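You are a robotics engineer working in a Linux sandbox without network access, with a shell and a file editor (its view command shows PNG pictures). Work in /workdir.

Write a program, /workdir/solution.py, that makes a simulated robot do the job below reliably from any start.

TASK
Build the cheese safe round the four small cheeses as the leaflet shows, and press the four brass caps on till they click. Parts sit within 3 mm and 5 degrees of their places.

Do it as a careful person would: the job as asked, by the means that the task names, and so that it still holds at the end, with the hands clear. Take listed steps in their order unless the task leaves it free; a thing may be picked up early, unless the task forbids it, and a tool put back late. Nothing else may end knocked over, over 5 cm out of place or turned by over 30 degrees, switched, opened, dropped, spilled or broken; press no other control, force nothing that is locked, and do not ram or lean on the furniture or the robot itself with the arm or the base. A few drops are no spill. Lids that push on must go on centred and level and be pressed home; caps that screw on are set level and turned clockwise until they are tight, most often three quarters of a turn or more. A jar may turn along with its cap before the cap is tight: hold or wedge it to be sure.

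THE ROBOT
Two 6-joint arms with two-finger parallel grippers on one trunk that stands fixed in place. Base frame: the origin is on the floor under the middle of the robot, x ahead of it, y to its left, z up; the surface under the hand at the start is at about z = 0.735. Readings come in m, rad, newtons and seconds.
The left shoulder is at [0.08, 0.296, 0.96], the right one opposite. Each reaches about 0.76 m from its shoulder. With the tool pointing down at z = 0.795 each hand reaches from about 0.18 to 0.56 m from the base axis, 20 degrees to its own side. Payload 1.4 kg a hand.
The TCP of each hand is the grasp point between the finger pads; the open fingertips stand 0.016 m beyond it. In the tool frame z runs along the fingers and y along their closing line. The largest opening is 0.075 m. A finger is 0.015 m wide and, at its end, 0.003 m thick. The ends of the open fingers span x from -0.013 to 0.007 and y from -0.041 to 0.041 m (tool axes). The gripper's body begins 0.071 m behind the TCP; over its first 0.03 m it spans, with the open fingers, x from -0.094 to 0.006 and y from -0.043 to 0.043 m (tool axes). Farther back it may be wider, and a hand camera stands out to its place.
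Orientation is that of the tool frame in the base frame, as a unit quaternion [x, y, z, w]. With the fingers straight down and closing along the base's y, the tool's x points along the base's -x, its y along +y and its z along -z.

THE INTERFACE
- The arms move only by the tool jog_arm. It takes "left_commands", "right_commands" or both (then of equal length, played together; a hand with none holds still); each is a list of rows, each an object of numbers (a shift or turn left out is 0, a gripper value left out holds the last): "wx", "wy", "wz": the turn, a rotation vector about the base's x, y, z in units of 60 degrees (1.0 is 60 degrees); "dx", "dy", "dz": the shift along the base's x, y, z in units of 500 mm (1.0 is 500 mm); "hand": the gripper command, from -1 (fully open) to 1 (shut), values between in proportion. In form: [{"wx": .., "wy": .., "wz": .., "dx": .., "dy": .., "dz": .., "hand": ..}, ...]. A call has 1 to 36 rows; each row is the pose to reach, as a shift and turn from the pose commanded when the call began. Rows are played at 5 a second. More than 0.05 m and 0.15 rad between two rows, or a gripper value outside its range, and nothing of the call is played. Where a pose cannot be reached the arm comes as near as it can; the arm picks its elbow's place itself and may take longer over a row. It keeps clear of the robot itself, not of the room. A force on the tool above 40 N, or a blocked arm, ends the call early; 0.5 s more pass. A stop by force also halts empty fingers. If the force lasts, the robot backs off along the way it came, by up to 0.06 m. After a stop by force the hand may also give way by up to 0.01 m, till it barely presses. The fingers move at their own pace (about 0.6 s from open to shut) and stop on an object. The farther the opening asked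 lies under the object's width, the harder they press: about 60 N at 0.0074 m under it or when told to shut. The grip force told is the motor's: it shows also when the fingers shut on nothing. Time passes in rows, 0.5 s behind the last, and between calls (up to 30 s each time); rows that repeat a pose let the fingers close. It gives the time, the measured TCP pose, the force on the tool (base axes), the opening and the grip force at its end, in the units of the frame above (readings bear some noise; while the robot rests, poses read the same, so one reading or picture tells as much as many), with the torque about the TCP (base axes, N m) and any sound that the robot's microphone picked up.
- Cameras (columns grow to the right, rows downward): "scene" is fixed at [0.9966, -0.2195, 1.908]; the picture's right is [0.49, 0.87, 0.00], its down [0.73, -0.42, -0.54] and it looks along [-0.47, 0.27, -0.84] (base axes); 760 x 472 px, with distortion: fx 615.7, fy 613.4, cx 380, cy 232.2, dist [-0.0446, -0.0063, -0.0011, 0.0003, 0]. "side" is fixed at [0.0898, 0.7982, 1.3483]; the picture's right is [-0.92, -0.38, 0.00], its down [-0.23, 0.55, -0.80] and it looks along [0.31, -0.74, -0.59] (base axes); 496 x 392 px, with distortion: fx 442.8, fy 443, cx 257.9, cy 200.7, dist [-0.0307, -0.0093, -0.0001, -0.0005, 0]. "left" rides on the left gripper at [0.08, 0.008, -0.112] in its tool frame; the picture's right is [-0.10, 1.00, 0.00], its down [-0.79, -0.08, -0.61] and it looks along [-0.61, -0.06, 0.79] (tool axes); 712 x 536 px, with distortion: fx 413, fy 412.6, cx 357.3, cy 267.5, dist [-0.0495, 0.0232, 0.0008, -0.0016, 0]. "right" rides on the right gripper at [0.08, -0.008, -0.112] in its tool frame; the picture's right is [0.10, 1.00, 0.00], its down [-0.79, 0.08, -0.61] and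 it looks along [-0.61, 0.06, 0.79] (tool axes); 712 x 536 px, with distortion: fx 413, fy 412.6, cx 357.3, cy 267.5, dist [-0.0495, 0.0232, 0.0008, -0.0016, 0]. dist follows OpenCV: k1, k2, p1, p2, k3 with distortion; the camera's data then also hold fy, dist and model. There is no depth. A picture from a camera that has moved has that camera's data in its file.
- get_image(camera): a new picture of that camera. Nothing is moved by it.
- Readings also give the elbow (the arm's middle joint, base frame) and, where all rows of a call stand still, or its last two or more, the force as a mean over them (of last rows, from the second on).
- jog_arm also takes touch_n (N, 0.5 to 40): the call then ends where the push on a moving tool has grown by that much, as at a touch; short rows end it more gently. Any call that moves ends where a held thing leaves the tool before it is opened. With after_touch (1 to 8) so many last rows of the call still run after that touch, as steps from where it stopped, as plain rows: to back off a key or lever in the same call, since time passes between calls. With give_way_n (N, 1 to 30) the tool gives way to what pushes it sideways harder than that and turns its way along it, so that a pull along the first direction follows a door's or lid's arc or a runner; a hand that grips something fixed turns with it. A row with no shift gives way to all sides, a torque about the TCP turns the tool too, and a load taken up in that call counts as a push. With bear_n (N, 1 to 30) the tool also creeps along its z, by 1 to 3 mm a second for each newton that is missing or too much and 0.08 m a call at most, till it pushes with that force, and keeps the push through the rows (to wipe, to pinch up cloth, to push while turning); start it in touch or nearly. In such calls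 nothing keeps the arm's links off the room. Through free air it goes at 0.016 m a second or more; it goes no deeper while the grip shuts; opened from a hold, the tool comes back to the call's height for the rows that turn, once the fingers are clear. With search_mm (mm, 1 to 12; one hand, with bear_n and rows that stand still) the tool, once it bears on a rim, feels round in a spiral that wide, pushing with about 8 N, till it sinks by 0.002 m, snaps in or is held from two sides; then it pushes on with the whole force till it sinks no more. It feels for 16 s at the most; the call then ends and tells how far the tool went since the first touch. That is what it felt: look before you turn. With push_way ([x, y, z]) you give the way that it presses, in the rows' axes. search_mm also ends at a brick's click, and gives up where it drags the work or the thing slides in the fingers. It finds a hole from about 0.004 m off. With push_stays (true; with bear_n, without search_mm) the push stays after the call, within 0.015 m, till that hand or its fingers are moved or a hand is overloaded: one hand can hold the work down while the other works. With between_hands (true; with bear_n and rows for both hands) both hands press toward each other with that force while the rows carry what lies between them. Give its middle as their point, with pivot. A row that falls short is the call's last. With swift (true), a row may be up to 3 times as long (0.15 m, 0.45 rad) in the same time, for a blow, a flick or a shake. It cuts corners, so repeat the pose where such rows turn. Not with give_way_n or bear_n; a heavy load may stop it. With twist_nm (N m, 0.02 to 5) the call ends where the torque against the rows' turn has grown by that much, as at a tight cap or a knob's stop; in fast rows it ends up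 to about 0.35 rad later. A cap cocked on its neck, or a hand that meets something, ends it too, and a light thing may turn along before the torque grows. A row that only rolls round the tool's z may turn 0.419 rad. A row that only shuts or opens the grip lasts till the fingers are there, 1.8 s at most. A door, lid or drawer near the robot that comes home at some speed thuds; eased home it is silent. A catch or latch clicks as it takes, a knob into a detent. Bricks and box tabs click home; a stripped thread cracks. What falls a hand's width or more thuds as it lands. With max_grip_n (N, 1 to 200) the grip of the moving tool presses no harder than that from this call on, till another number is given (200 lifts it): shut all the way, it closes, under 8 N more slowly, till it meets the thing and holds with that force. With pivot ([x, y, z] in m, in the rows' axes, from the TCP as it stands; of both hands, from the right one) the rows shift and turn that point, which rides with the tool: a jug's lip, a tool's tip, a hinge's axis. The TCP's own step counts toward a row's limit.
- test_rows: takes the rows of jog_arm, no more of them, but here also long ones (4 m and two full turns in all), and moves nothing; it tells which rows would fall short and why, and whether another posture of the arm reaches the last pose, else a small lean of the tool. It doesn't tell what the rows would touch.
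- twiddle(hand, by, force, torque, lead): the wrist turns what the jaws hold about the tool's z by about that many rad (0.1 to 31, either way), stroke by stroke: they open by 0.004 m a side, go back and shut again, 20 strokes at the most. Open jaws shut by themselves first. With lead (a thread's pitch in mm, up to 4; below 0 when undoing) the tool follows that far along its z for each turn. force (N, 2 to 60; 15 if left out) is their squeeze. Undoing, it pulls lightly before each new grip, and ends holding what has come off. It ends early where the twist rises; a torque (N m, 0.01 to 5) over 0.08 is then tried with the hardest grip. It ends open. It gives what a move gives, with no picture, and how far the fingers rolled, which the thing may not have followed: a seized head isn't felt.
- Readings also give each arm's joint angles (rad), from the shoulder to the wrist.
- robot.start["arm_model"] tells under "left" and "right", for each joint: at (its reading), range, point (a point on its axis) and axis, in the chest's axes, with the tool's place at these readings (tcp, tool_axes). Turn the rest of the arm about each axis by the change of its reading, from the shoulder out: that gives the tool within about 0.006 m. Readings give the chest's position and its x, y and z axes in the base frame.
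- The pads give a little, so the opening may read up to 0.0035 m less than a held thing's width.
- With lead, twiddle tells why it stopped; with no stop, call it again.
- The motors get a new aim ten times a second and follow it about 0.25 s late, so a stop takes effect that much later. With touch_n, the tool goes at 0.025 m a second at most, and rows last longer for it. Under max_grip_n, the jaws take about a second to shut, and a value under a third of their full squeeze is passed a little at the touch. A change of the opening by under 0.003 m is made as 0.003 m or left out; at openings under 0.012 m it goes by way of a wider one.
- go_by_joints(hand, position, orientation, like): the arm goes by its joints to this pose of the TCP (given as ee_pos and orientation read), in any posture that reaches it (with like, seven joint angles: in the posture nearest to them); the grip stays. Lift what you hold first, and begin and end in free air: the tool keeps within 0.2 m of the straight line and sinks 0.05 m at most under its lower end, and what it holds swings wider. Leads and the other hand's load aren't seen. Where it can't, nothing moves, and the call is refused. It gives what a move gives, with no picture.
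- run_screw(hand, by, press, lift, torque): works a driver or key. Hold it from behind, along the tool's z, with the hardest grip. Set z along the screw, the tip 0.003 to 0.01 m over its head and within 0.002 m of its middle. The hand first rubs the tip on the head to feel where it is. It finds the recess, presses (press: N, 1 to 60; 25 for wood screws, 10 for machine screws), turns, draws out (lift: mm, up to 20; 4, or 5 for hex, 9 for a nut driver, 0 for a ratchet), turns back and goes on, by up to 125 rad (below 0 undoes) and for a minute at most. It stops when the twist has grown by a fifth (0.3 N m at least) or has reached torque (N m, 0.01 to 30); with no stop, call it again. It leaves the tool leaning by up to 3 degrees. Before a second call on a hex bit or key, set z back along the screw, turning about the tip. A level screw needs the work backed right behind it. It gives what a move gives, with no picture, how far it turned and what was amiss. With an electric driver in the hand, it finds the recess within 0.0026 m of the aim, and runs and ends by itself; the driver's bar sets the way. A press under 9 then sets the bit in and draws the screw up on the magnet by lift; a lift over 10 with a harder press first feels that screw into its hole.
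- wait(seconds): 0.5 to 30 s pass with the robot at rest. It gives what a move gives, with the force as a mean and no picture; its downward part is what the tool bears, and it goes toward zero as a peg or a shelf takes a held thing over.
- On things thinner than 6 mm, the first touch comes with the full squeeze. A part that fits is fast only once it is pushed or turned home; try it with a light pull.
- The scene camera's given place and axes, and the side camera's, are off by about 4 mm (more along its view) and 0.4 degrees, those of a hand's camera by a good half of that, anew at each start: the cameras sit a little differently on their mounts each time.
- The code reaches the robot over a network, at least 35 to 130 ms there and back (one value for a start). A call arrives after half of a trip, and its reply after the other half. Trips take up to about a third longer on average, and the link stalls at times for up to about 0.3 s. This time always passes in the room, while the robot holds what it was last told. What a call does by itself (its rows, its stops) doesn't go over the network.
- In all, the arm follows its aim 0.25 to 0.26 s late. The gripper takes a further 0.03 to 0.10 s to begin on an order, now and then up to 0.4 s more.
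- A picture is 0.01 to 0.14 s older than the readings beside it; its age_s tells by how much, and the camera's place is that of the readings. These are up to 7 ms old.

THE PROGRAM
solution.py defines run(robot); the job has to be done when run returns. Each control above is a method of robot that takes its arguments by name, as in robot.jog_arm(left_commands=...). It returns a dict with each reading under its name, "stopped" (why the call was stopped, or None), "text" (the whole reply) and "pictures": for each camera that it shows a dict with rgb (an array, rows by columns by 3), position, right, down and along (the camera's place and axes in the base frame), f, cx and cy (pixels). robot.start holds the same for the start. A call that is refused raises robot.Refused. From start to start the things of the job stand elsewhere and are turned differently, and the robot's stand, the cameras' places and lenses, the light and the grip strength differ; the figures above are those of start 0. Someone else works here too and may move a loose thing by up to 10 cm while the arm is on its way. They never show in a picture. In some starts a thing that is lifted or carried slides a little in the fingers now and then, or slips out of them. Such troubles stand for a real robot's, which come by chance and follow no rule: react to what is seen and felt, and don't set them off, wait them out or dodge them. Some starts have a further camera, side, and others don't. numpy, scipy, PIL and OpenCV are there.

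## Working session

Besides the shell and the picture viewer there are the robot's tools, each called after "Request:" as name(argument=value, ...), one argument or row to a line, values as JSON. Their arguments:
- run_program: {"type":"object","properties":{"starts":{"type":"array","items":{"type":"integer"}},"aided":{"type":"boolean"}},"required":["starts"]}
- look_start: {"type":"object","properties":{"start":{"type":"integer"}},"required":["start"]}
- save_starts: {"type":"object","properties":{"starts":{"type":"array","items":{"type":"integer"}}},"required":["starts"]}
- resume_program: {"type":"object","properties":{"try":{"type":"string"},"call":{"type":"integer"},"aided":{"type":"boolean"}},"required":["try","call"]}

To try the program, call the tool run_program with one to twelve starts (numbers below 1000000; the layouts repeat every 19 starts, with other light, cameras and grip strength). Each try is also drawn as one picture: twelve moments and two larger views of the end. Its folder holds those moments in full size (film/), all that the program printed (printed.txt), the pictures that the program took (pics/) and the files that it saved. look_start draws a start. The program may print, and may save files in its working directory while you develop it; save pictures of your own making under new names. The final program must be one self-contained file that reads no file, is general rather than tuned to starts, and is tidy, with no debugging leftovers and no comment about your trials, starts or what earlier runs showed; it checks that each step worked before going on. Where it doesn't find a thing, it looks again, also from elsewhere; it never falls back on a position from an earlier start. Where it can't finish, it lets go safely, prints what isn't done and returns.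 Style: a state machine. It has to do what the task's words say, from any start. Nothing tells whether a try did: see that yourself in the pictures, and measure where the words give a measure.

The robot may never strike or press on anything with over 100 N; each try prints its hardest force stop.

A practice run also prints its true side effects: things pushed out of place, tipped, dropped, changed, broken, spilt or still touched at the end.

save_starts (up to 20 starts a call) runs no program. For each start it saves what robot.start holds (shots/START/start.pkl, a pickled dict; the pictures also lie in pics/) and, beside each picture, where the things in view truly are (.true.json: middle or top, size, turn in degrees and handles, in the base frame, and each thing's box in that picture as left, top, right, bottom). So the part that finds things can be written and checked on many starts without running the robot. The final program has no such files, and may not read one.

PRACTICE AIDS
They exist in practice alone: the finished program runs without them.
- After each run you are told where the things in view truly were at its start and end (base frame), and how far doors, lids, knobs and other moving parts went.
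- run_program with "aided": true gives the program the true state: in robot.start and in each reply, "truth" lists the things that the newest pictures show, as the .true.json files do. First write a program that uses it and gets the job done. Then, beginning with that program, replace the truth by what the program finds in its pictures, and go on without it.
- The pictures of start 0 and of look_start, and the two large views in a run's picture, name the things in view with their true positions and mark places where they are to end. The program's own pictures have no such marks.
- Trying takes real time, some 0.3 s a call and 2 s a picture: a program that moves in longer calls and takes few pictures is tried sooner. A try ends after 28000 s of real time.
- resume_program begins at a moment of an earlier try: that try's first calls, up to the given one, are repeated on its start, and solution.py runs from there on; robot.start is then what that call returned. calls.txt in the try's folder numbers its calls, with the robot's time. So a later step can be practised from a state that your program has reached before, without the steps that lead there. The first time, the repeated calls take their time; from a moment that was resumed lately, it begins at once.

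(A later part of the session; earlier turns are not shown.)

View /workdir/v/a.png

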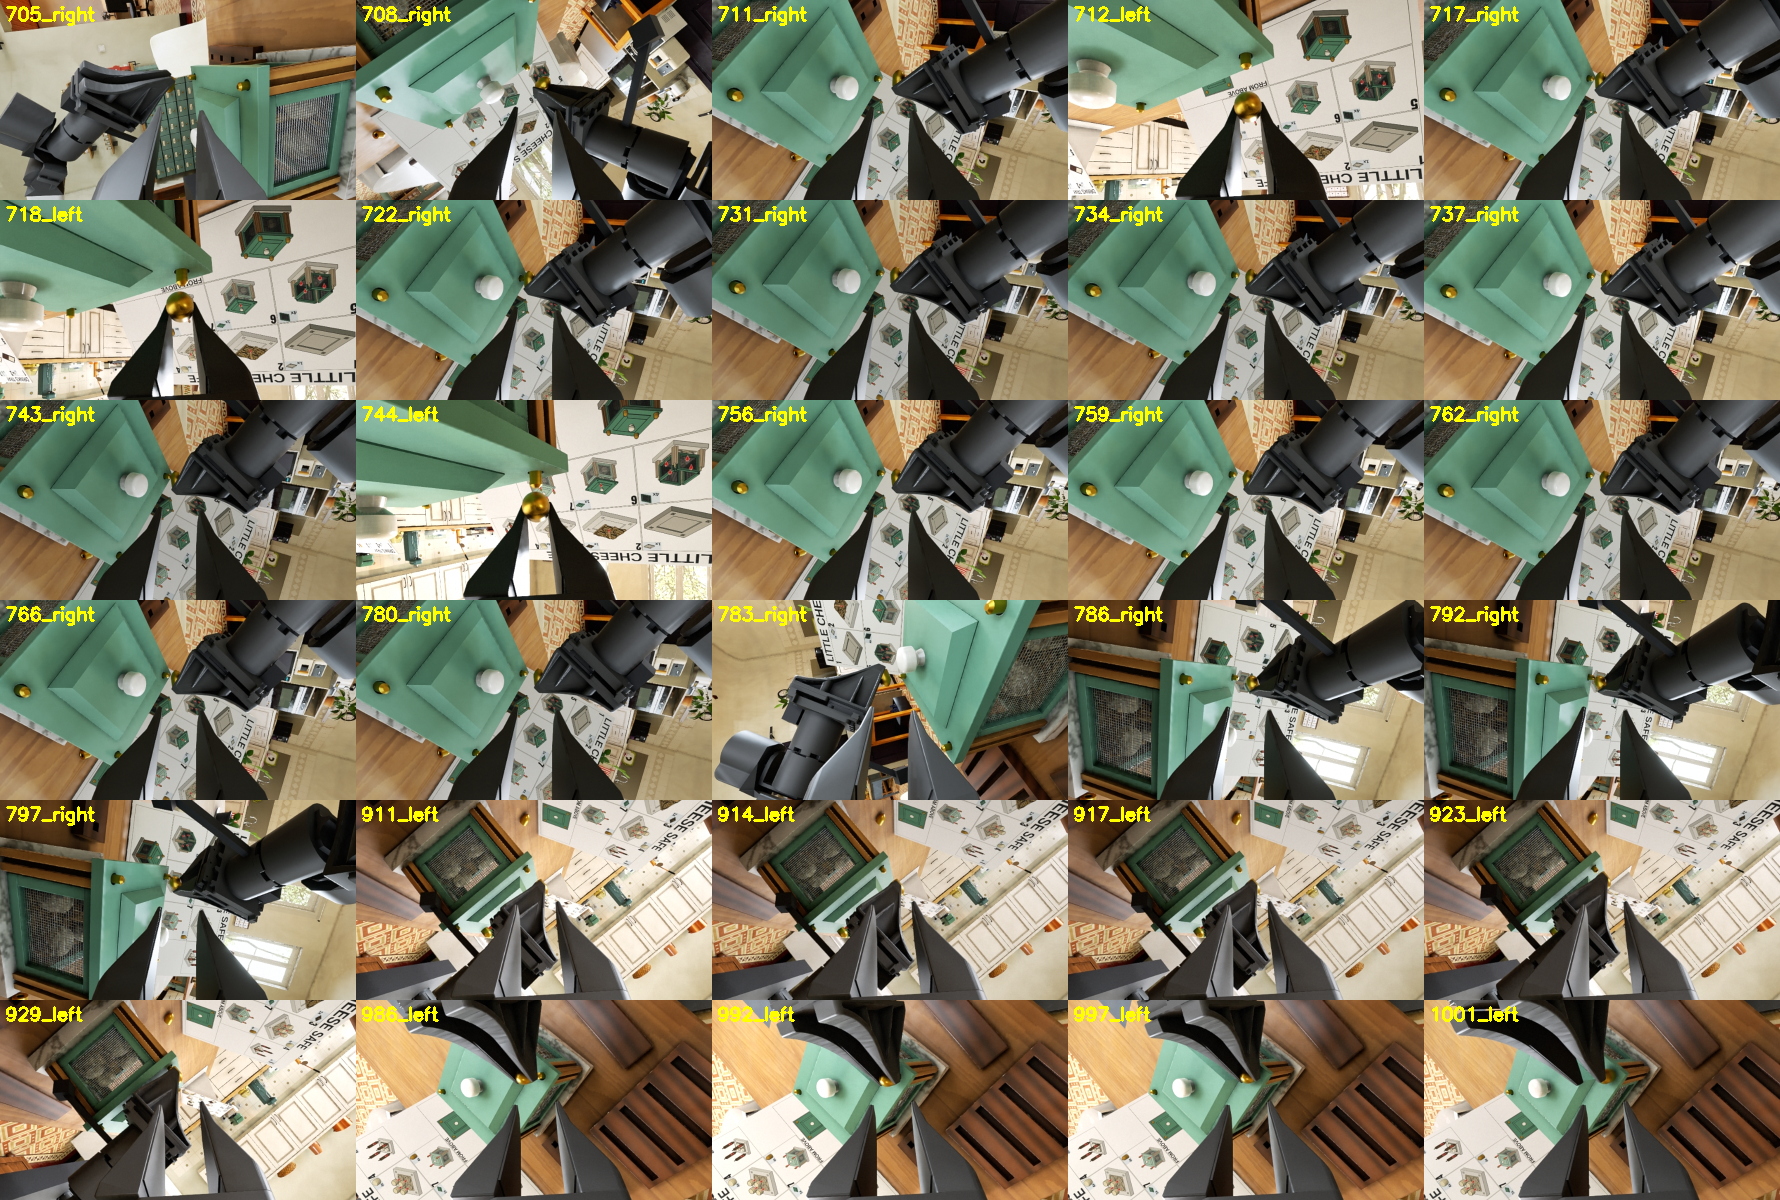

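```bash
cd /workdir && cmp solution.py dev/final_063.py && echo same && wc -l solution.py && ls | head -30
```

```text
same
2720 solution.py
dev
pics
runs
shots
solution.py
src
start0
v
```

Request:
run_program(
  starts=[628467,842024,194455,69089,6843],
)

```text
start 628467: the program ran to its end; ended at 1343 s after 712 calls; force stops 0; side effects: none; picture: runs/064_start628467/film.png
truly, at the start (base frame, m): marble base middle [0.457, 0.133, 0.749], turned -94.0 degrees; grooved post middle [0.528, 0.425, 0.815], turned -75.0 degrees; grooved post middle [0.541, 0.375, 0.815], turned -75.0 degrees; grooved post middle [0.554, 0.324, 0.815], turned -75.0 degrees; grooved post middle [0.567, 0.274, 0.815], turned -75.0 degrees; slatted rack middle [0.519, -0.052, 0.759], turned -82.0 degrees; small round cheese middle [0.433, 0.275, 0.748], turned -5.0 degrees; small round cheese middle [0.29, 0.185, 0.756], turned -28.0 degrees; small round cheese middle [0.269, 0.122, 0.756], turned -28.0 degrees; small round cheese middle [0.291, 0.044, 0.756], turned -49.0 degrees; mesh panel middle [0.283, 0.387, 0.794], turned -90.0 degrees; mesh panel middle [0.333, 0.387, 0.794], turned -90.0 degrees; mesh panel middle [0.383, 0.387, 0.794], turned -90.0 degrees; mesh panel middle [0.433, 0.387, 0.794], turned -90.0 degrees; green roof middle [0.326, -0.112, 0.759], turned -88.0 degrees; brass acorn cap middle [0.451, -0.205, 0.744], turned 53.0 degrees
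truly, at the end (base frame, m): marble base middle [0.457, 0.133, 0.749], turned -94.0 degrees; grooved post middle [0.532, 0.197, 0.821], turned -94.0 degrees; grooved post middle [0.392, 0.208, 0.821], turned -94.0 degrees; slatted rack middle [0.457, 0.132, 0.781], turned -94.0 degrees; small round cheese middle [0.492, 0.159, 0.78], turned 112.0 degrees; small round cheese middle [0.429, 0.165, 0.78], turned -12.0 degrees; small round cheese middle [0.426, 0.104, 0.78], turned -62.0 degrees; small round cheese middle [0.486, 0.099, 0.78], turned 65.0 degrees; mesh panel middle [0.527, 0.128, 0.817], turned -94.0 degrees; mesh panel middle [0.451, 0.062, 0.817], turned 176.0 degrees; mesh panel middle [0.462, 0.203, 0.817], turned 176.0 degrees; green roof middle [0.457, 0.133, 0.897], turned -94.0 degrees; brass acorn cap middle [0.381, 0.068, 0.897], turned -124.0 degrees; brass acorn cap middle [0.392, 0.208, 0.897], turned -137.0 degrees; brass acorn cap middle [0.532, 0.197, 0.897], turned 108.0 degrees; brass acorn cap middle [0.521, 0.058, 0.897], turned -81.0 degrees
The cheese safe is built.

start 842024: the program ran to its end; ended at 1510 s after 759 calls; force stops 0; side effects: none; picture: runs/064_start842024/film.png
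truly, at the start (base frame, m): marble base middle [0.435, 0.042, 0.749], turned -91.0 degrees; grooved post middle [0.526, 0.342, 0.815], turned -91.0 degrees; grooved post middle [0.525, 0.29, 0.815], turned -91.0 degrees; grooved post middle [0.524, 0.238, 0.815], turned -91.0 degrees; grooved post middle [0.523, 0.186, 0.815], turned -91.0 degrees; slatted rack middle [0.505, -0.149, 0.759], turned -95.0 degrees; small round cheese middle [0.283, 0.152, 0.756], turned 168.0 degrees; small round cheese middle [0.264, 0.089, 0.756], turned -21.0 degrees; small round cheese middle [0.262, 0.019, 0.756], turned 49.0 degrees; small round cheese middle [0.261, -0.051, 0.756], turned 119.0 degrees; mesh panel middle [0.299, 0.28, 0.794], turned -91.0 degrees; mesh panel middle [0.348, 0.279, 0.794], turned -91.0 degrees; mesh panel middle [0.398, 0.277, 0.794], turned -91.0 degrees; mesh panel middle [0.448, 0.276, 0.794], turned -91.0 degrees; green roof middle [0.325, -0.205, 0.759], turned -92.0 degrees; brass acorn cap middle [0.58, -0.053, 0.744], turned 95.0 degrees
truly, at the end (base frame, m): marble base middle [0.435, 0.042, 0.749], turned -91.0 degrees; grooved post middle [0.363, -0.026, 0.821], turned 178.0 degrees; grooved post middle [0.366, 0.114, 0.821], turned -91.0 degrees; grooved post middle [0.506, 0.11, 0.821], turned -2.0 degrees; grooved post middle [0.503, -0.03, 0.821], turned -2.0 degrees; slatted rack middle [0.435, 0.042, 0.781], turned -92.0 degrees; small round cheese middle [0.464, 0.011, 0.78], turned 150.0 degrees; small round cheese middle [0.406, 0.073, 0.78], turned 37.0 degrees; small round cheese middle [0.403, 0.014, 0.78], turned -11.0 degrees; small round cheese middle [0.466, 0.072, 0.78], turned 58.0 degrees; mesh panel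 middle [0.505, 0.04, 0.817], turned -91.0 degrees; mesh panel middle [0.437, 0.112, 0.817], turned 179.0 degrees; green roof middle [0.435, 0.041, 0.897], turned -92.0 degrees; brass acorn cap middle [0.506, 0.11, 0.897], turned 160.0 degrees; brass acorn cap middle [0.363, -0.026, 0.897], turned -128.0 degrees; brass acorn cap middle [0.366, 0.114, 0.897], turned -108.0 degrees
The cheese safe is built.

start 194455: the program ran to its end; ended at 1342 s after 685 calls; force stops 0; side effects: none; picture: runs/064_start194455/film.png
truly, at the start (base frame, m): marble base middle [0.487, 0.122, 0.749], turned -89.0 degrees; grooved post middle [0.575, 0.415, 0.815], turned -90.0 degrees; grooved post middle [0.575, 0.363, 0.815], turned -90.0 degrees; grooved post middle [0.575, 0.311, 0.815], turned -90.0 degrees; grooved post middle [0.575, 0.259, 0.815], turned -90.0 degrees; slatted rack middle [0.589, -0.059, 0.759], turned -106.0 degrees; small round cheese middle [0.319, 0.192, 0.756], turned -87.0 degrees; small round cheese middle [0.344, 0.124, 0.756], turned 120.0 degrees; small round cheese middle [0.326, 0.053, 0.756], turned 53.0 degrees; small round cheese middle [0.315, -0.02, 0.756], turned 108.0 degrees; mesh panel middle [0.353, 0.319, 0.794], turned -90.0 degrees; mesh panel middle [0.403, 0.32, 0.794], turned -90.0 degrees; mesh panel middle [0.453, 0.32, 0.794], turned -90.0 degrees; mesh panel middle [0.503, 0.32, 0.794], turned -90.0 degrees; green roof middle [0.407, -0.167, 0.759], turned -2.0 degrees; brass acorn cap middle [0.481, -0.023, 0.744], turned 19.0 degrees
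truly, at the end (base frame, m): marble base middle [0.487, 0.122, 0.749], turned -89.0 degrees; grooved post middle [0.557, 0.193, 0.821], turned -89.0 degrees; grooved post middle [0.558, 0.053, 0.821], turned -90.0 degrees; grooved post middle [0.418, 0.052, 0.821], turned -89.0 degrees; grooved post middle [0.416, 0.191, 0.821], turned -89.0 degrees; slatted rack middle [0.488, 0.122, 0.781], turned -89.0 degrees; small round cheese middle [0.517, 0.153, 0.78], turned -147.0 degrees; small round cheese middle [0.458, 0.091, 0.78], turned 90.0 degrees; small round cheese middle [0.457, 0.15, 0.78], turned 52.0 degrees; small round cheese middle [0.52, 0.094, 0.78], turned 106.0 degrees; mesh panel middle [0.557, 0.123, 0.817], turned -89.0 degrees; mesh panel middle [0.487, 0.052, 0.817], turned 1.0 degrees; mesh panel middle [0.417, 0.121, 0.817], turned -89.0 degrees; mesh panel middle [0.486, 0.192, 0.817], turned -179.0 degrees; green roof middle [0.487, 0.123, 0.897], turned 0.0 degrees; brass acorn cap middle [0.558, 0.053, 0.897], turned -123.0 degrees
The cheese safe is built.

start 69089: the program ran to its end; ended at 1651 s after 817 calls; force stops 0; side effects: none; picture: runs/064_start69089/film.png
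truly, at the start (base frame, m): marble base middle [0.496, 0.057, 0.749], turned 69.0 degrees; grooved post middle [0.575, 0.365, 0.815], turned -90.0 degrees; grooved post middle [0.575, 0.313, 0.815], turned -90.0 degrees; grooved post middle [0.575, 0.261, 0.815], turned -90.0 degrees; grooved post middle [0.575, 0.209, 0.815], turned -90.0 degrees; slatted rack middle [0.575, -0.138, 0.759], turned -90.0 degrees; small round cheese middle [0.282, 0.174, 0.753], turned -96.0 degrees; small round cheese middle [0.321, 0.087, 0.756], turned -20.0 degrees; small round cheese middle [0.321, 0.017, 0.756], turned 50.0 degrees; small round cheese middle [0.321, -0.053, 0.756], turned 120.0 degrees; mesh panel middle [0.333, 0.287, 0.794], turned -90.0 degrees; mesh panel middle [0.383, 0.287, 0.794], turned -90.0 degrees; mesh panel middle [0.433, 0.287, 0.794], turned -90.0 degrees; mesh panel middle [0.483, 0.287, 0.794], turned -90.0 degrees; green roof middle [0.402, -0.231, 0.759], turned -12.0 degrees; brass acorn cap middle [0.48, -0.094, 0.744], turned -61.0 degrees
truly, at the end (base frame, m): marble base middle [0.496, 0.057, 0.749], turned 69.0 degrees; grooved post middle [0.586, 0.098, 0.821], turned -111.0 degrees; grooved post middle [0.405, 0.016, 0.821], turned -111.0 degrees; grooved post middle [0.455, 0.148, 0.821], turned -111.0 degrees; grooved post middle [0.537, -0.034, 0.821], turned -111.0 degrees; slatted rack middle [0.496, 0.057, 0.781], turned -20.0 degrees; small round cheese middle [0.478, 0.095, 0.78], turned -72.0 degrees; small round cheese middle [0.457, 0.039, 0.78], turned -107.0 degrees; small round cheese middle [0.534, 0.076, 0.78], turned 107.0 degrees; small round cheese middle [0.513, 0.018, 0.78], turned 132.0 degrees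; mesh panel middle [0.562, 0.032, 0.817], turned -110.0 degrees; mesh panel middle [0.43, 0.081, 0.817], turned -110.0 degrees; mesh panel middle [0.471, -0.009, 0.817], turned -21.0 degrees; mesh panel middle [0.52, 0.123, 0.817], turned -21.0 degrees; green roof middle [0.496, 0.058, 0.898], turned -21.0 degrees; brass acorn cap middle [0.537, -0.034, 0.897], turned 140.0 degrees
mishap: stopped in row 6 (left hand): the held thing left the tool; the commanded pose is now the measured one
mishap: stopped in row 17 (right hand): the held thing left the tool; the commanded pose is now the measured one
mishap: the cap did not click
The cheese safe is built.

start 6843: the program ran to its end; ended at 2059 s after 1079 calls; force stops 0; side effects: none; picture: runs/064_start6843/film.png
truly, at the start (base frame, m): marble base middle [0.482, 0.047, 0.749], turned -90.0 degrees; grooved post middle [0.613, 0.35, 0.815], turned -93.0 degrees; grooved post middle [0.611, 0.298, 0.815], turned -93.0 degrees; grooved post middle [0.608, 0.246, 0.815], turned -93.0 degrees; grooved post middle [0.606, 0.194, 0.815], turned -93.0 degrees; slatted rack middle [0.571, -0.136, 0.759], turned -90.0 degrees; small round cheese middle [0.353, 0.105, 0.756], turned -151.0 degrees; small round cheese middle [0.44, 0.175, 0.748], turned -174.0 degrees; small round cheese middle [0.305, 0.174, 0.756], turned 83.0 degrees; small round cheese middle [0.33, -0.058, 0.756], turned 120.0 degrees; mesh panel middle [0.333, 0.287, 0.794], turned -90.0 degrees; mesh panel middle [0.383, 0.287, 0.794], turned -90.0 degrees; mesh panel middle [0.433, 0.287, 0.794], turned -90.0 degrees; mesh panel middle [0.483, 0.287, 0.794], turned -90.0 degrees; green roof middle [0.408,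 -0.308, 0.759], turned 89.0 degrees; brass acorn cap middle [0.36, -0.129, 0.744], turned 23.0 degrees
truly, at the end (base frame, m): marble base middle [0.482, 0.047, 0.749], turned -90.0 degrees; grooved post middle [0.552, 0.117, 0.821], turned 180.0 degrees; grooved post middle [0.412, 0.117, 0.821], turned -90.0 degrees; grooved post middle [0.412, -0.023, 0.821], turned -90.0 degrees; grooved post middle [0.552, -0.023, 0.821], turned -90.0 degrees; slatted rack middle [0.482, 0.047, 0.781], turned -91.0 degrees; small round cheese middle [0.453, 0.076, 0.78], turned 177.0 degrees; small round cheese middle [0.451, 0.017, 0.78], turned 139.0 degrees; small round cheese middle [0.512, 0.075, 0.78], turned -82.0 degrees; small round cheese middle [0.511, 0.016, 0.78], turned 134.0 degrees; mesh panel middle [0.552, 0.047, 0.817], turned -90.0 degrees; mesh panel middle [0.412, 0.047, 0.817], turned 90.0 degrees; mesh panel middle [0.481, 0.117, 0.817], turned 0.0 degrees; mesh panel middle [0.482, -0.023, 0.817], turned -180.0 degrees; green roof middle [0.481, 0.046, 0.897], turned 0.0 degrees; brass acorn cap middle [0.412, 0.117, 0.897], turned -151.0 degrees
mishap: the roof did not go down
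mishap: the roof did not go down
mishap: the roof did not go down
mishap: the roof did not go down
mishap: the roof did not go down
mishap: the roof did not go down
mishap: the roof did not go down
mishap: the roof did not go down
mishap: the roof did not go down
mishap: the roof did not go down
mishap: the roof did not go down
mishap: the roof did not go down
mishap: the roof did not go down
mishap: the roof did not go down
mishap: the roof did not go down
The cheese safe is built.
```

```bash
cd /workdir && cat dev/ends.py | head -30 && python3 dev/ends.py 064 && cp v/a.png v/ends064.png && cat runs/064_start6843/printed.txt | head -40; cat runs/064_start69089/printed.txt
```

```text
import sys,glob,cv2,numpy as np,json
# ends.py PREFIX x,y x,y ... : the safe in the last film frame of each run
runs=sorted(glob.glob('/workdir/runs/%s_*'%sys.argv[1]),key=lambda s:int(s.split('start')[1])); tiles=[]
for d in runs:
    im=cv2.imread(sorted(glob.glob(d+'/film/*.png'))[-1]); b,g,r=[np.log(c.astype(float)+12) for c in cv2.split(im)]
    m=cv2.blur((((g-r)>0.12)&(g>4.7)&(g-b>0)).astype(np.float32),(45,45)); H,W=m.shape
    m[:H//5]=0; m[:,:W//4]=0; m[:,3*W//4:]=0
    y,x=np.unravel_index(m.argmax(),m.shape); h=int(0.115*W); y+=h//5
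    t=cv2.resize(np.pad(im,((h,h),(h,h),(0,0)))[y:y+2*h,x:x+2*h],(440,440),interpolation=cv2.INTER_CUBIC)
    cv2.putText(t,d.split('start')[1],(5,22),0,.8,(0,255,255),2); tiles.append(t)
c=3
while len(tiles)%c: tiles.append(tiles[0]*0)
cv2.imwrite('/workdir/v/a.png',np.vstack([np.hstack(tiles[i:i+c]) for i in range(0,len(tiles),c)]))
mishap: the roof did not go down
mishap: the roof did not go down
mishap: the roof did not go down
mishap: the roof did not go down
mishap: the roof did not go down
mishap: the roof did not go down
mishap: the roof did not go down
mishap: the roof did not go down
mishap: the roof did not go down
mishap: the roof did not go down
mishap: the roof did not go down
mishap: the roof did not go down
mishap: the roof did not go down
mishap: the roof did not go down
mishap: the roof did not go down
The cheese safe is built.
mishap: stopped in row 6 (left hand): the held thing left the tool; the commanded pose is now the measured one
mishap: stopped in row 17 (right hand): the held thing left the tool; the commanded pose is now the measured one
mishap: the cap did not click
The cheese safe is built.
```

View /workdir/v/ends064.png

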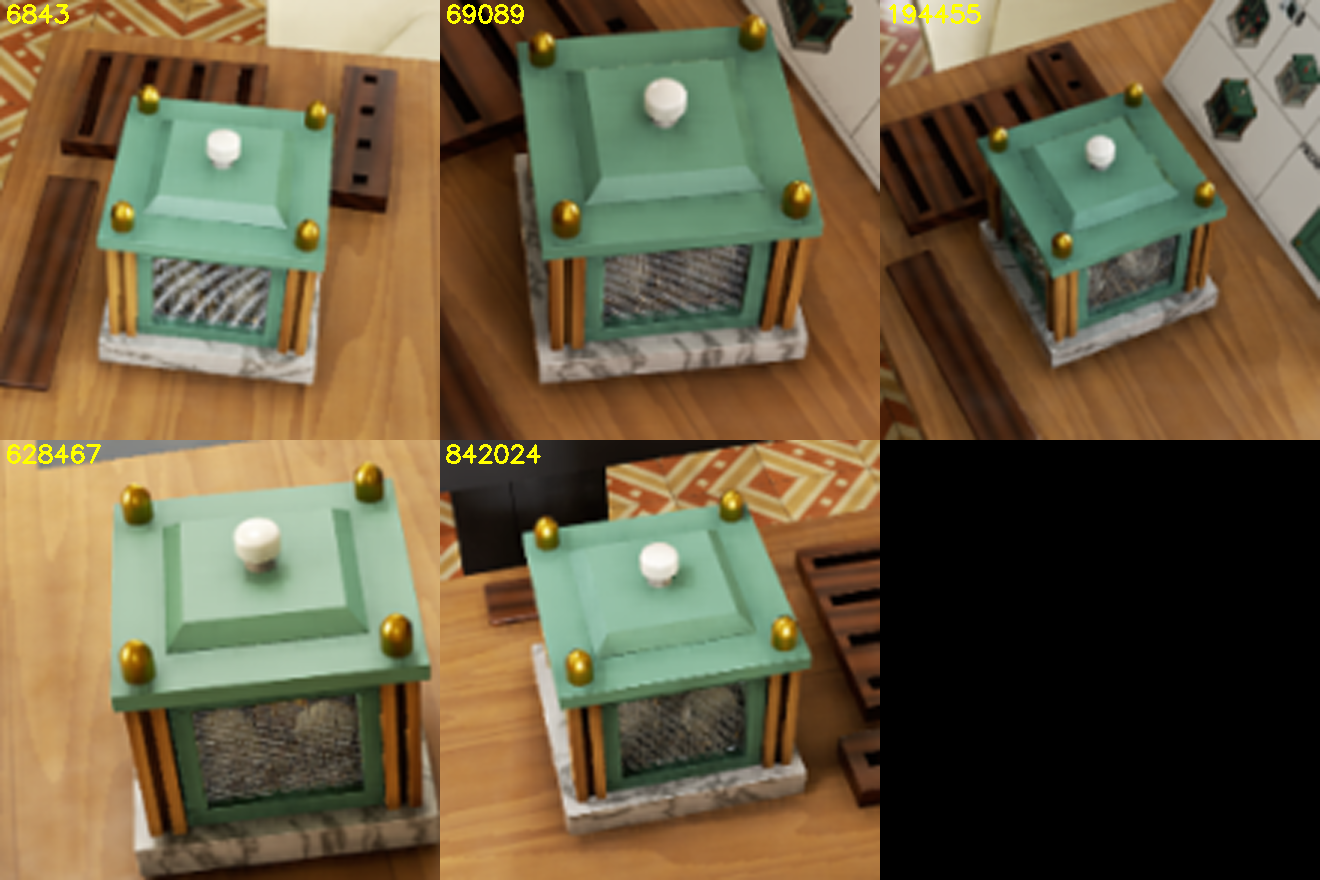

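```bash
cd /workdir && python3 dev/four.py 064 628467=0.457,0.133 842024=0.435,0.042 194455=0.487,0.122 69089=0.496,0.057 6843=0.482,0.047 && cp v/a.png v/four064.png; grep -n -i "click" runs/064_start69089/calls.txt | head -20; head -5 runs/064_start69089/calls.txt; ls src; grep -n "did not click\|did not go down" src/*.py
```

```text
1 9.4 s go_by_joints
2 12.4 s jog_arm
3 13.3 s go_by_joints
4 16.3 s jog_arm
5 16.4 s get_image
00_head.py
10_math.py
20_solids.py
25_parts.py
26_hand.py
30_camera.py
40_fit.py
45_seek.py
50_belief.py
60_arm.py
70_cell.py
75_plan.py
80_build.py
src/80_build.py:412:            raise Trouble("the " + thing.kind + " did not go down")
src/80_build.py:466:            raise Trouble("the cap did not click")
```

View /workdir/v/four064.png

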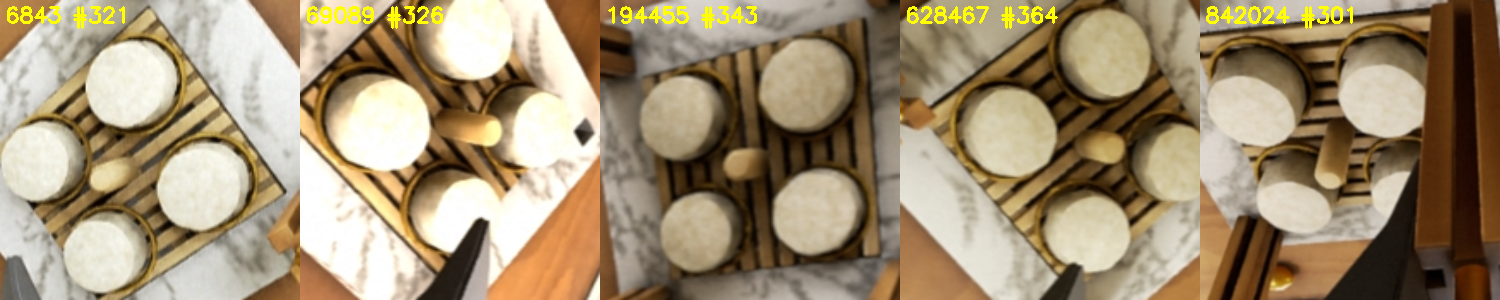

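```bash
cd /workdir && sed -n 1,330p src/80_build.py
```

```text
# ---------------------------------------------------------------- the job

MOST_STEPS, MOST_MISHAPS, MOST_ROUNDS, MOST_STROKES, MOST_GLANCES = 600, 24, 4, 8, 7
TONGUE, PITCH = np.array([0.0635, 0, 0]), 5 * DEG


class Builder:
    """The state machine: each state is a method that does one step, checks it and returns the next state."""

    def __init__(self, cell):
        self.cell, self.steps, self.yard, self.eyes = cell, [], None, []
        self.move = self.arm = self.thing = self.how = None
        self.resume = self.overview             # the state that goes on after a mishap
        self.mishaps = self.retries = self.fumbles = self.rounds = self.strokes = self.snaps = 0
        self.weary = False                      # it gives up as soon as the hands are empty

    def run(self):
        state = self.begin
        for count in range(MOST_STEPS + 30):
            try:
                state = state()
            except Trouble as trouble:
                print("mishap:", trouble)
                self.mishaps, self.retries, state = self.mishaps + 1, self.retries + 1, self.recover
            self.weary = count > MOST_STEPS or self.mishaps > MOST_MISHAPS
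            if state is None or self.weary and not (self.arm and self.arm.held):
                break
        self.finish()

    # -- finding the parts

    def begin(self):
        """Takes stock in the first pictures."""
        cell = self.cell
        for name in SIDES:
            cell.see_fingers(cell.lenses[name])
        for name in sorted(cell.lenses, key=lambda name: (name in SIDES, name)):
            cell.scan(cell.lenses[name])
        return self.overview

    def overview(self):
        """With both arms out of the way, the fixed cameras look for what is missing; each hand's camera finds its bearings."""
        cell, self.rounds = self.cell, self.rounds + 1
        if self.rounds > MOST_ROUNDS:
            return None
        self.resume, cell.dropped, cell.unseen[:] = self.survey, [], True
        for thing in cell.things:
            thing.glances, thing.views = 0, []
            thing.sure = thing.sure and not (thing.astray and thing.kind in LYING)
        for arm in cell.arms.values():
            arm.rest()
        for name in cell.lenses:
            if name not in SIDES:
                cell.scan(cell.shoot(name))
        for arm, base in itertools.product(cell.arms.values(), cell.known("base")):
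            cell.glance(base.middle, base, [arm])
        return self.survey

    def survey(self):
        """The hands' cameras look closely at what is only guessed, and all over the table for what is missing."""
        cell, self.resume = self.cell, self.survey
        guessed = [t for t in cell.known() if not t.sure]
        hunted = [t for t in cell.things if t.fallen and not t.known and t.glances < MOST_GLANCES]
        if hunted:
            cell.hunt(hunted[0], [place.seats()[0] for place in self.free(hunted[0]) + free_slots(cell, hunted[0])])
        elif guessed:
            cell.check(guessed[0])
        elif any(not t.known and not t.fallen for t in cell.things) and cell.unseen.any():
            k = np.argmin(np.linalg.norm(PATCHES - cell.last_loss, axis=1) + 9 * ~cell.unseen)
            cell.unseen[k] = False
            cell.glance(PATCHES[k])
        elif self.steps:
            return self.choose
        elif len(cell.known()) < len(cell.things) and self.rounds < 2 or len(cell.known("base", "rack", "roof")) < 3:
            return self.overview
        else:
            base = cell.known("base")[0]
            self.steps, self.yard = places(base), yard(base, *cell.known("roof", "rack"))
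            return self.choose
        return self.survey

    # -- choosing

    def choose(self):
        """Picks the next move of the leaflet's next step."""
        self.resume = self.choose
        for place in self.steps[-1]:
            if place.thing and place.open:
                return self.clinch
        at = self.stage()
        if at is None:
            return None
        self.move = move = self.rescue(at) or self.early_move(at) or self.next_move(at)
        if move is None:
            return self.overview
        self.arm, self.thing, self.how = move.arm, move.thing, move.how
        note(*describe(self))
        return self.reach

    def stage(self):
        """Which of the leaflet's steps is due; None after the last."""
        return next((k for k, step in enumerate(self.steps) if any(place.open for place in step)), None)

    def loose(self, kind):
        return [t for t in self.cell.known(kind) if not t.home]

    def free(self, thing):
        return [place for place in sum(self.steps, []) if place.kind == thing.kind and not place.thing]

    def rescue(self, at):
        """A post or panel that has fallen is taken before those that it may lean on: to a place or to a slot."""
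        for thing in self.loose(self.steps[at][0].kind):
            for goals in (self.free(thing), free_slots(self.cell, thing)) if thing.fallen and lean(thing.T) > 0.1 else ():
                moves = [Move(self.cell, [thing], goal, whim=0.7 * self.retries) for goal in goals]
                if any(np.isfinite(move.cost) for move in moves) and self.retries % 6 < 5:
                    return min(moves, key=lambda move: move.cost)
        return None

    def early_move(self, at):
        """A part that the growing safe would put out of reach is fetched before."""
        for k in range(at, len(self.steps)):
            for thing in self.loose(self.steps[k][0].kind):
                if thing.kind in ("cheese", "cap") and not thing.handy:
                    with self.cell.when_filled(self.steps[:k + 1]):
                        thing.handy = can_take(self.cell, thing)
                    if not thing.handy and can_take(self.cell, thing):
                        move = detour(self.cell, thing, self.steps[:k + 1], self.yard)
                        if np.isfinite(move.cost):
                            return move
        return None

    def next_move(self, at):
        """A part that sits askew in a place is set again first. Else the hardest open place gets the part that suits it best.
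        Where no part can go straight there, one goes by way of another place or of a spot on the table, or is raked nearer."""
        cell, step, kind, whim = self.cell, self.steps[at], self.steps[at][0].kind, 0.7 * self.retries
        free = [place for place in step if not place.thing]
        askew = [Move(cell, [t], place, whim=whim) for place in free for t in self.loose(kind) if place.holds(t)]
        moves = askew or [Move(cell, self.loose(kind), place, whim=whim) for place in free]
        if kind in FALLEN and any(lean(t.T) < 0.1 for t in self.loose(kind)):
            moves = [m if np.isfinite(m.cost) else Move(cell, [p.thing for p in step if p.thing], m.place) for m in moves]
        good = [m for m in moves if np.isfinite(m.cost)]
        if good:
            return max(good, key=lambda m: (m.thing.home, m.cost))
        for thing in (t for t in self.loose(kind) if t.fallen or kind not in FALLEN):
            move = detour(cell, thing, self.steps[:at + 1], self.yard)
            if not np.isfinite(move.cost) and kind == "cap" and self.strokes < MOST_STROKES:
                move = Stroke(cell, thing, whim + 0.2 * self.strokes)
            if np.isfinite(move.cost):
                return move
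        return None

    # -- taking a part

    def approach(self, grip):
        """Brings the hand, opened just enough, above a grip."""
        arm, how = self.arm, self.how
        if how.wide < arm.opening or arm.room(arm.q[None], how.wide)[0] > 0.005:
            arm.grip(how.wide)
        T, height = self.thing.T @ grip, how.lift + 0.015
        arm.travel(arm.above(moved(T, (way_off(T) - UP) * height), height))
        if how.wide > arm.opening + 0.002:
            arm.grip(how.wide)

    def reach(self):
        """From above the part, makes sure that it is still where it was. Every third try trusts the other views."""
        cell, arm, thing, before = self.cell, self.arm, self.thing, self.thing.T
        self.approach(self.move.grip)
        picture = cell.shoot(arm.side)
        if thing.kind == "cap" and thing.T[2, 3] < TABLE + 0.02:
            doubted = cell.in_view(picture, thing) > (0.6 if self.move.place else 0.95)
        else:
            doubted = cell.study(picture, thing).get(thing) is False and not thing.home
        if doubted and self.retries % 3 < 2:
            thing.sure = False
            cell.scan(picture)
            if not thing.known:
                cell.suspect(thing.middle)
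        way, turn = apart(before @ self.move.grip, thing.T @ self.move.grip)
        note("reach", thing.known, thing.sure, round(way / MM, 1), round(turn / DEG, 1))
        easy = np.isfinite(awkwardness(arm, (thing.T @ self.move.grip)[None], self.how.wide, [thing], 0)[0])
        if thing.known and thing.sure and way < 0.008 and turn < 12 * DEG and easy:
            return self.grasp if self.move.place else self.rake
        self.retries += 1
        return self.survey

    def rake(self):
        """Draws a cap over the table under the fingers, and looks where it has got to."""
        cell, arm, T = self.cell, self.arm, self.thing.T @ self.move.grip
        self.strokes, self.resume = self.strokes + 1, self.survey
        arm.line(moved(T, UP * 0.016))
        arm.settle(moved(T, UP * 0.016), np.zeros(3), 2 * MM, 2, 0.7)
        cell.misplace(self.thing)
        arm.line(T, 0.006)
        note("rake", (arm.T - T)[:3, 3] / MM, arm.force)
        arm.line(moved(T, self.move.way), 0.005)
        note("raked", (arm.T - T)[:3, 3] / MM, arm.force)
        arm.withdraw(0.05)
        cell.scan(cell.shoot(arm.side))
        return self.survey

    def close_in(self, grip):
        arm, thing = self.arm, self.thing
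        arm.line(moved(thing.T @ grip, way_off(thing.T @ grip) * 0.007))
        self.cell.look(arm.side, thing)
        miss = arm.settle(thing.T @ grip, np.zeros(3), 1.5 * MM, 3, 0.7)
        arm.grip(0, self.how.force)
        note("grasp miss", miss / MM, "opening", round(arm.opening / MM, 1))
        if not self.holding():
            thing.loosen(thing.play(3))
            if thing.astray and thing.kind == "cheese":
                self.cell.disbelieve(thing)
                self.cell.misplace(thing)
                self.resume = self.survey
            raise Trouble("missed the " + thing.kind)

    def clicked(self):
        """Whether a cap has clicked since it was picked up."""
        return self.thing.kind == "cap" and self.cell.snaps > self.snaps

    def holding(self):
        return -0.005 < self.arm.opening - self.how.width < 0.008

    def grasp(self):
        arm, thing, how, move = self.arm, self.thing, self.how, self.move
        self.close_in(move.grip)
        for place in sum(self.steps, []):
            if place.thing is thing:
                place.empty()
        deep = max((place.entry for place in self.free(thing) if place.holds(thing)), default=0)
        thing.fallen, thing.astray, self.snaps, self.fumbles = False, False, self.cell.snaps, 0
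        thing.hand_to(arm)
        arm.held, thing.shape = thing, SHAPES.get("shaded " + thing.kind, thing.shape)
        thing.local = inv(move.hold) @ move.grip @ thing.local
        thing.local[1, 3] -= apply(thing.local, move.hold[:3, 3])[1]
        thing.loosen(thing.play(1.2) + spread(0.3, 0.8))
        self.resume = self.reconsider
        arm.withdraw(max(how.lift, deep + 0.02))
        self.cell.look(arm.side, thing)
        note("in hand", pose_step(thing.local @ move.hold) * U)
        return self.resume

    # -- putting a part

    def reconsider(self):
        """Picks the seat for the load as it lies in the fingers. A load that has none, or has failed often, is put back."""
        cell, thing, move = self.cell, self.thing, self.move
        if isinstance(move.place, Station) and self.fumbles < 2 and move.revise([move.place]):
            return self.set_down
        free, slots = [place for place in self.free(thing) if place in self.steps[self.stage()]], free_slots(cell, thing)
        rests = [np.eye(4), FALLEN["post"].rest] if thing.kind == "post" else [np.eye(4)]
        stations = [Station(free_poses(cell, thing, self.yard, rest)) for rest in rests]
        planned = [move.place] * (isinstance(move.place, Place) and self.fumbles < 3)
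        for choice in (planned, free, slots, stations) if self.fumbles % 6 < 4 and not self.weary else (slots, stations, free):
            if move.revise(choice):
                note("reconsider", type(move.place).__name__, self.seat()[:3, 3], move.turn, move.short)
                return self.set_down if choice is stations else self.carry
        raise Trouble("no place for the " + thing.kind + " is within reach")

    def seat(self):
        return self.move.place.seats()[self.move.turn]

    def tool_at(self, height):
        """Where the tool is when its load is this high above the seat."""
        return moved(self.seat(), UP * height) @ inv(self.thing.local)

    def offset(self):
        return pose_step(inv(self.seat()) @ self.thing.T)

    def height(self, point=(0, 0, 0)):
        """How high a point of the part is above the seat."""
        return apply(inv(self.seat()) @ self.thing.T, point)[2]

    def sight_load(self, *cameras, seen=()):
        """Looks how the part lies to its carrier. Tells for each thing in sight whether any camera has found it."""
        seen = dict(seen)
        for camera in cameras:
            for thing, found in self.cell.look(camera, self.thing, self.move.place.carrier.thing).items():
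                seen[thing] = found or seen.get(thing, False)
            note("   offset", self.offset() * U, true_error(self))
        return seen

    def let_go(self, opening):
        self.thing.hand_to(None)
        self.arm.held, self.arm.claims = None, []
        self.arm.grip(opening, self.how.force)

    def set_down(self):
        """Puts the load on the table, and looks how it has come to lie."""
        cell, arm, thing = self.cell, self.arm, self.thing
        arm.travel(arm.above(self.tool_at(self.move.short), HOVER))
        cell.look(arm.side, thing)
        arm.line(self.tool_at(self.move.short), 0.008)
        arm.settle(self.tool_at(self.move.short), np.zeros(3), 3 * MM, 1, 0.7)
        self.resume = self.survey
        cell.misplace(thing)
        self.let_go(self.how.wide)
        arm.withdraw(0.05)
        cell.scan(cell.shoot(arm.side))
        return self.survey

    def carry(self):
        """Brings the load above its place, and the other hand to where its camera sees both: anew, while doubt is left."""
        cell, arm, thing, move, place = self.cell, self.arm, self.thing, self.move, self.move.place
        arm.travel(arm.above(self.tool_at(place.entry), max(HOVER, place.near)))
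        thing.loosen(thing.play(0.5))
        self.sight_load(arm.side)
        arm.steer(arm.above(self.tool_at(place.entry), place.near))
        arm.claims = [arm.joints_for(self.tool_at(h))[0] for h in (place.entry, place.entry / 2, 0)]
        spot, carrier, seen = self.seat()[:3, 3] + UP * (place.entry + 0.01), place.carrier.thing, {}
        for view in range(3):
            self.eyes = [arm.other.side] * cell.watch(arm.other, thing, carrier, spot, view + self.retries > 0) + [arm.side]
            seen = self.sight_load(*self.eyes, seen=seen)
            note("doubt", np.sqrt(np.linalg.eigvalsh(cell.belief.doubt(carrier, thing)[:2, :2]).max()) / MM)
            if np.linalg.eigvalsh(cell.belief.doubt(carrier, thing)[:2, :2]).max() < (0.45 * MM) ** 2:
                break
        if not any(found for t, found in seen.items() if t.home or t.kind == "base") and cell.follow(cell.known("base")[0]):
            raise Trouble("the safe has been shifted")
        if not seen.get(thing, self.retries > 0 and self.holding()):
            raise Trouble("lost sight of the " + thing.kind)
        turn = move.turn
        if not move.revise([place]):
            raise Trouble("the " + thing.kind + " lies badly in the fingers")
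        if move.turn != turn:
            return self.carry
        if thing.kind == "panel" and not isinstance(place, Slot):
            return self.slot_in
        return self.tuck if thing.kind in ("rack", "post") else self.lower
```

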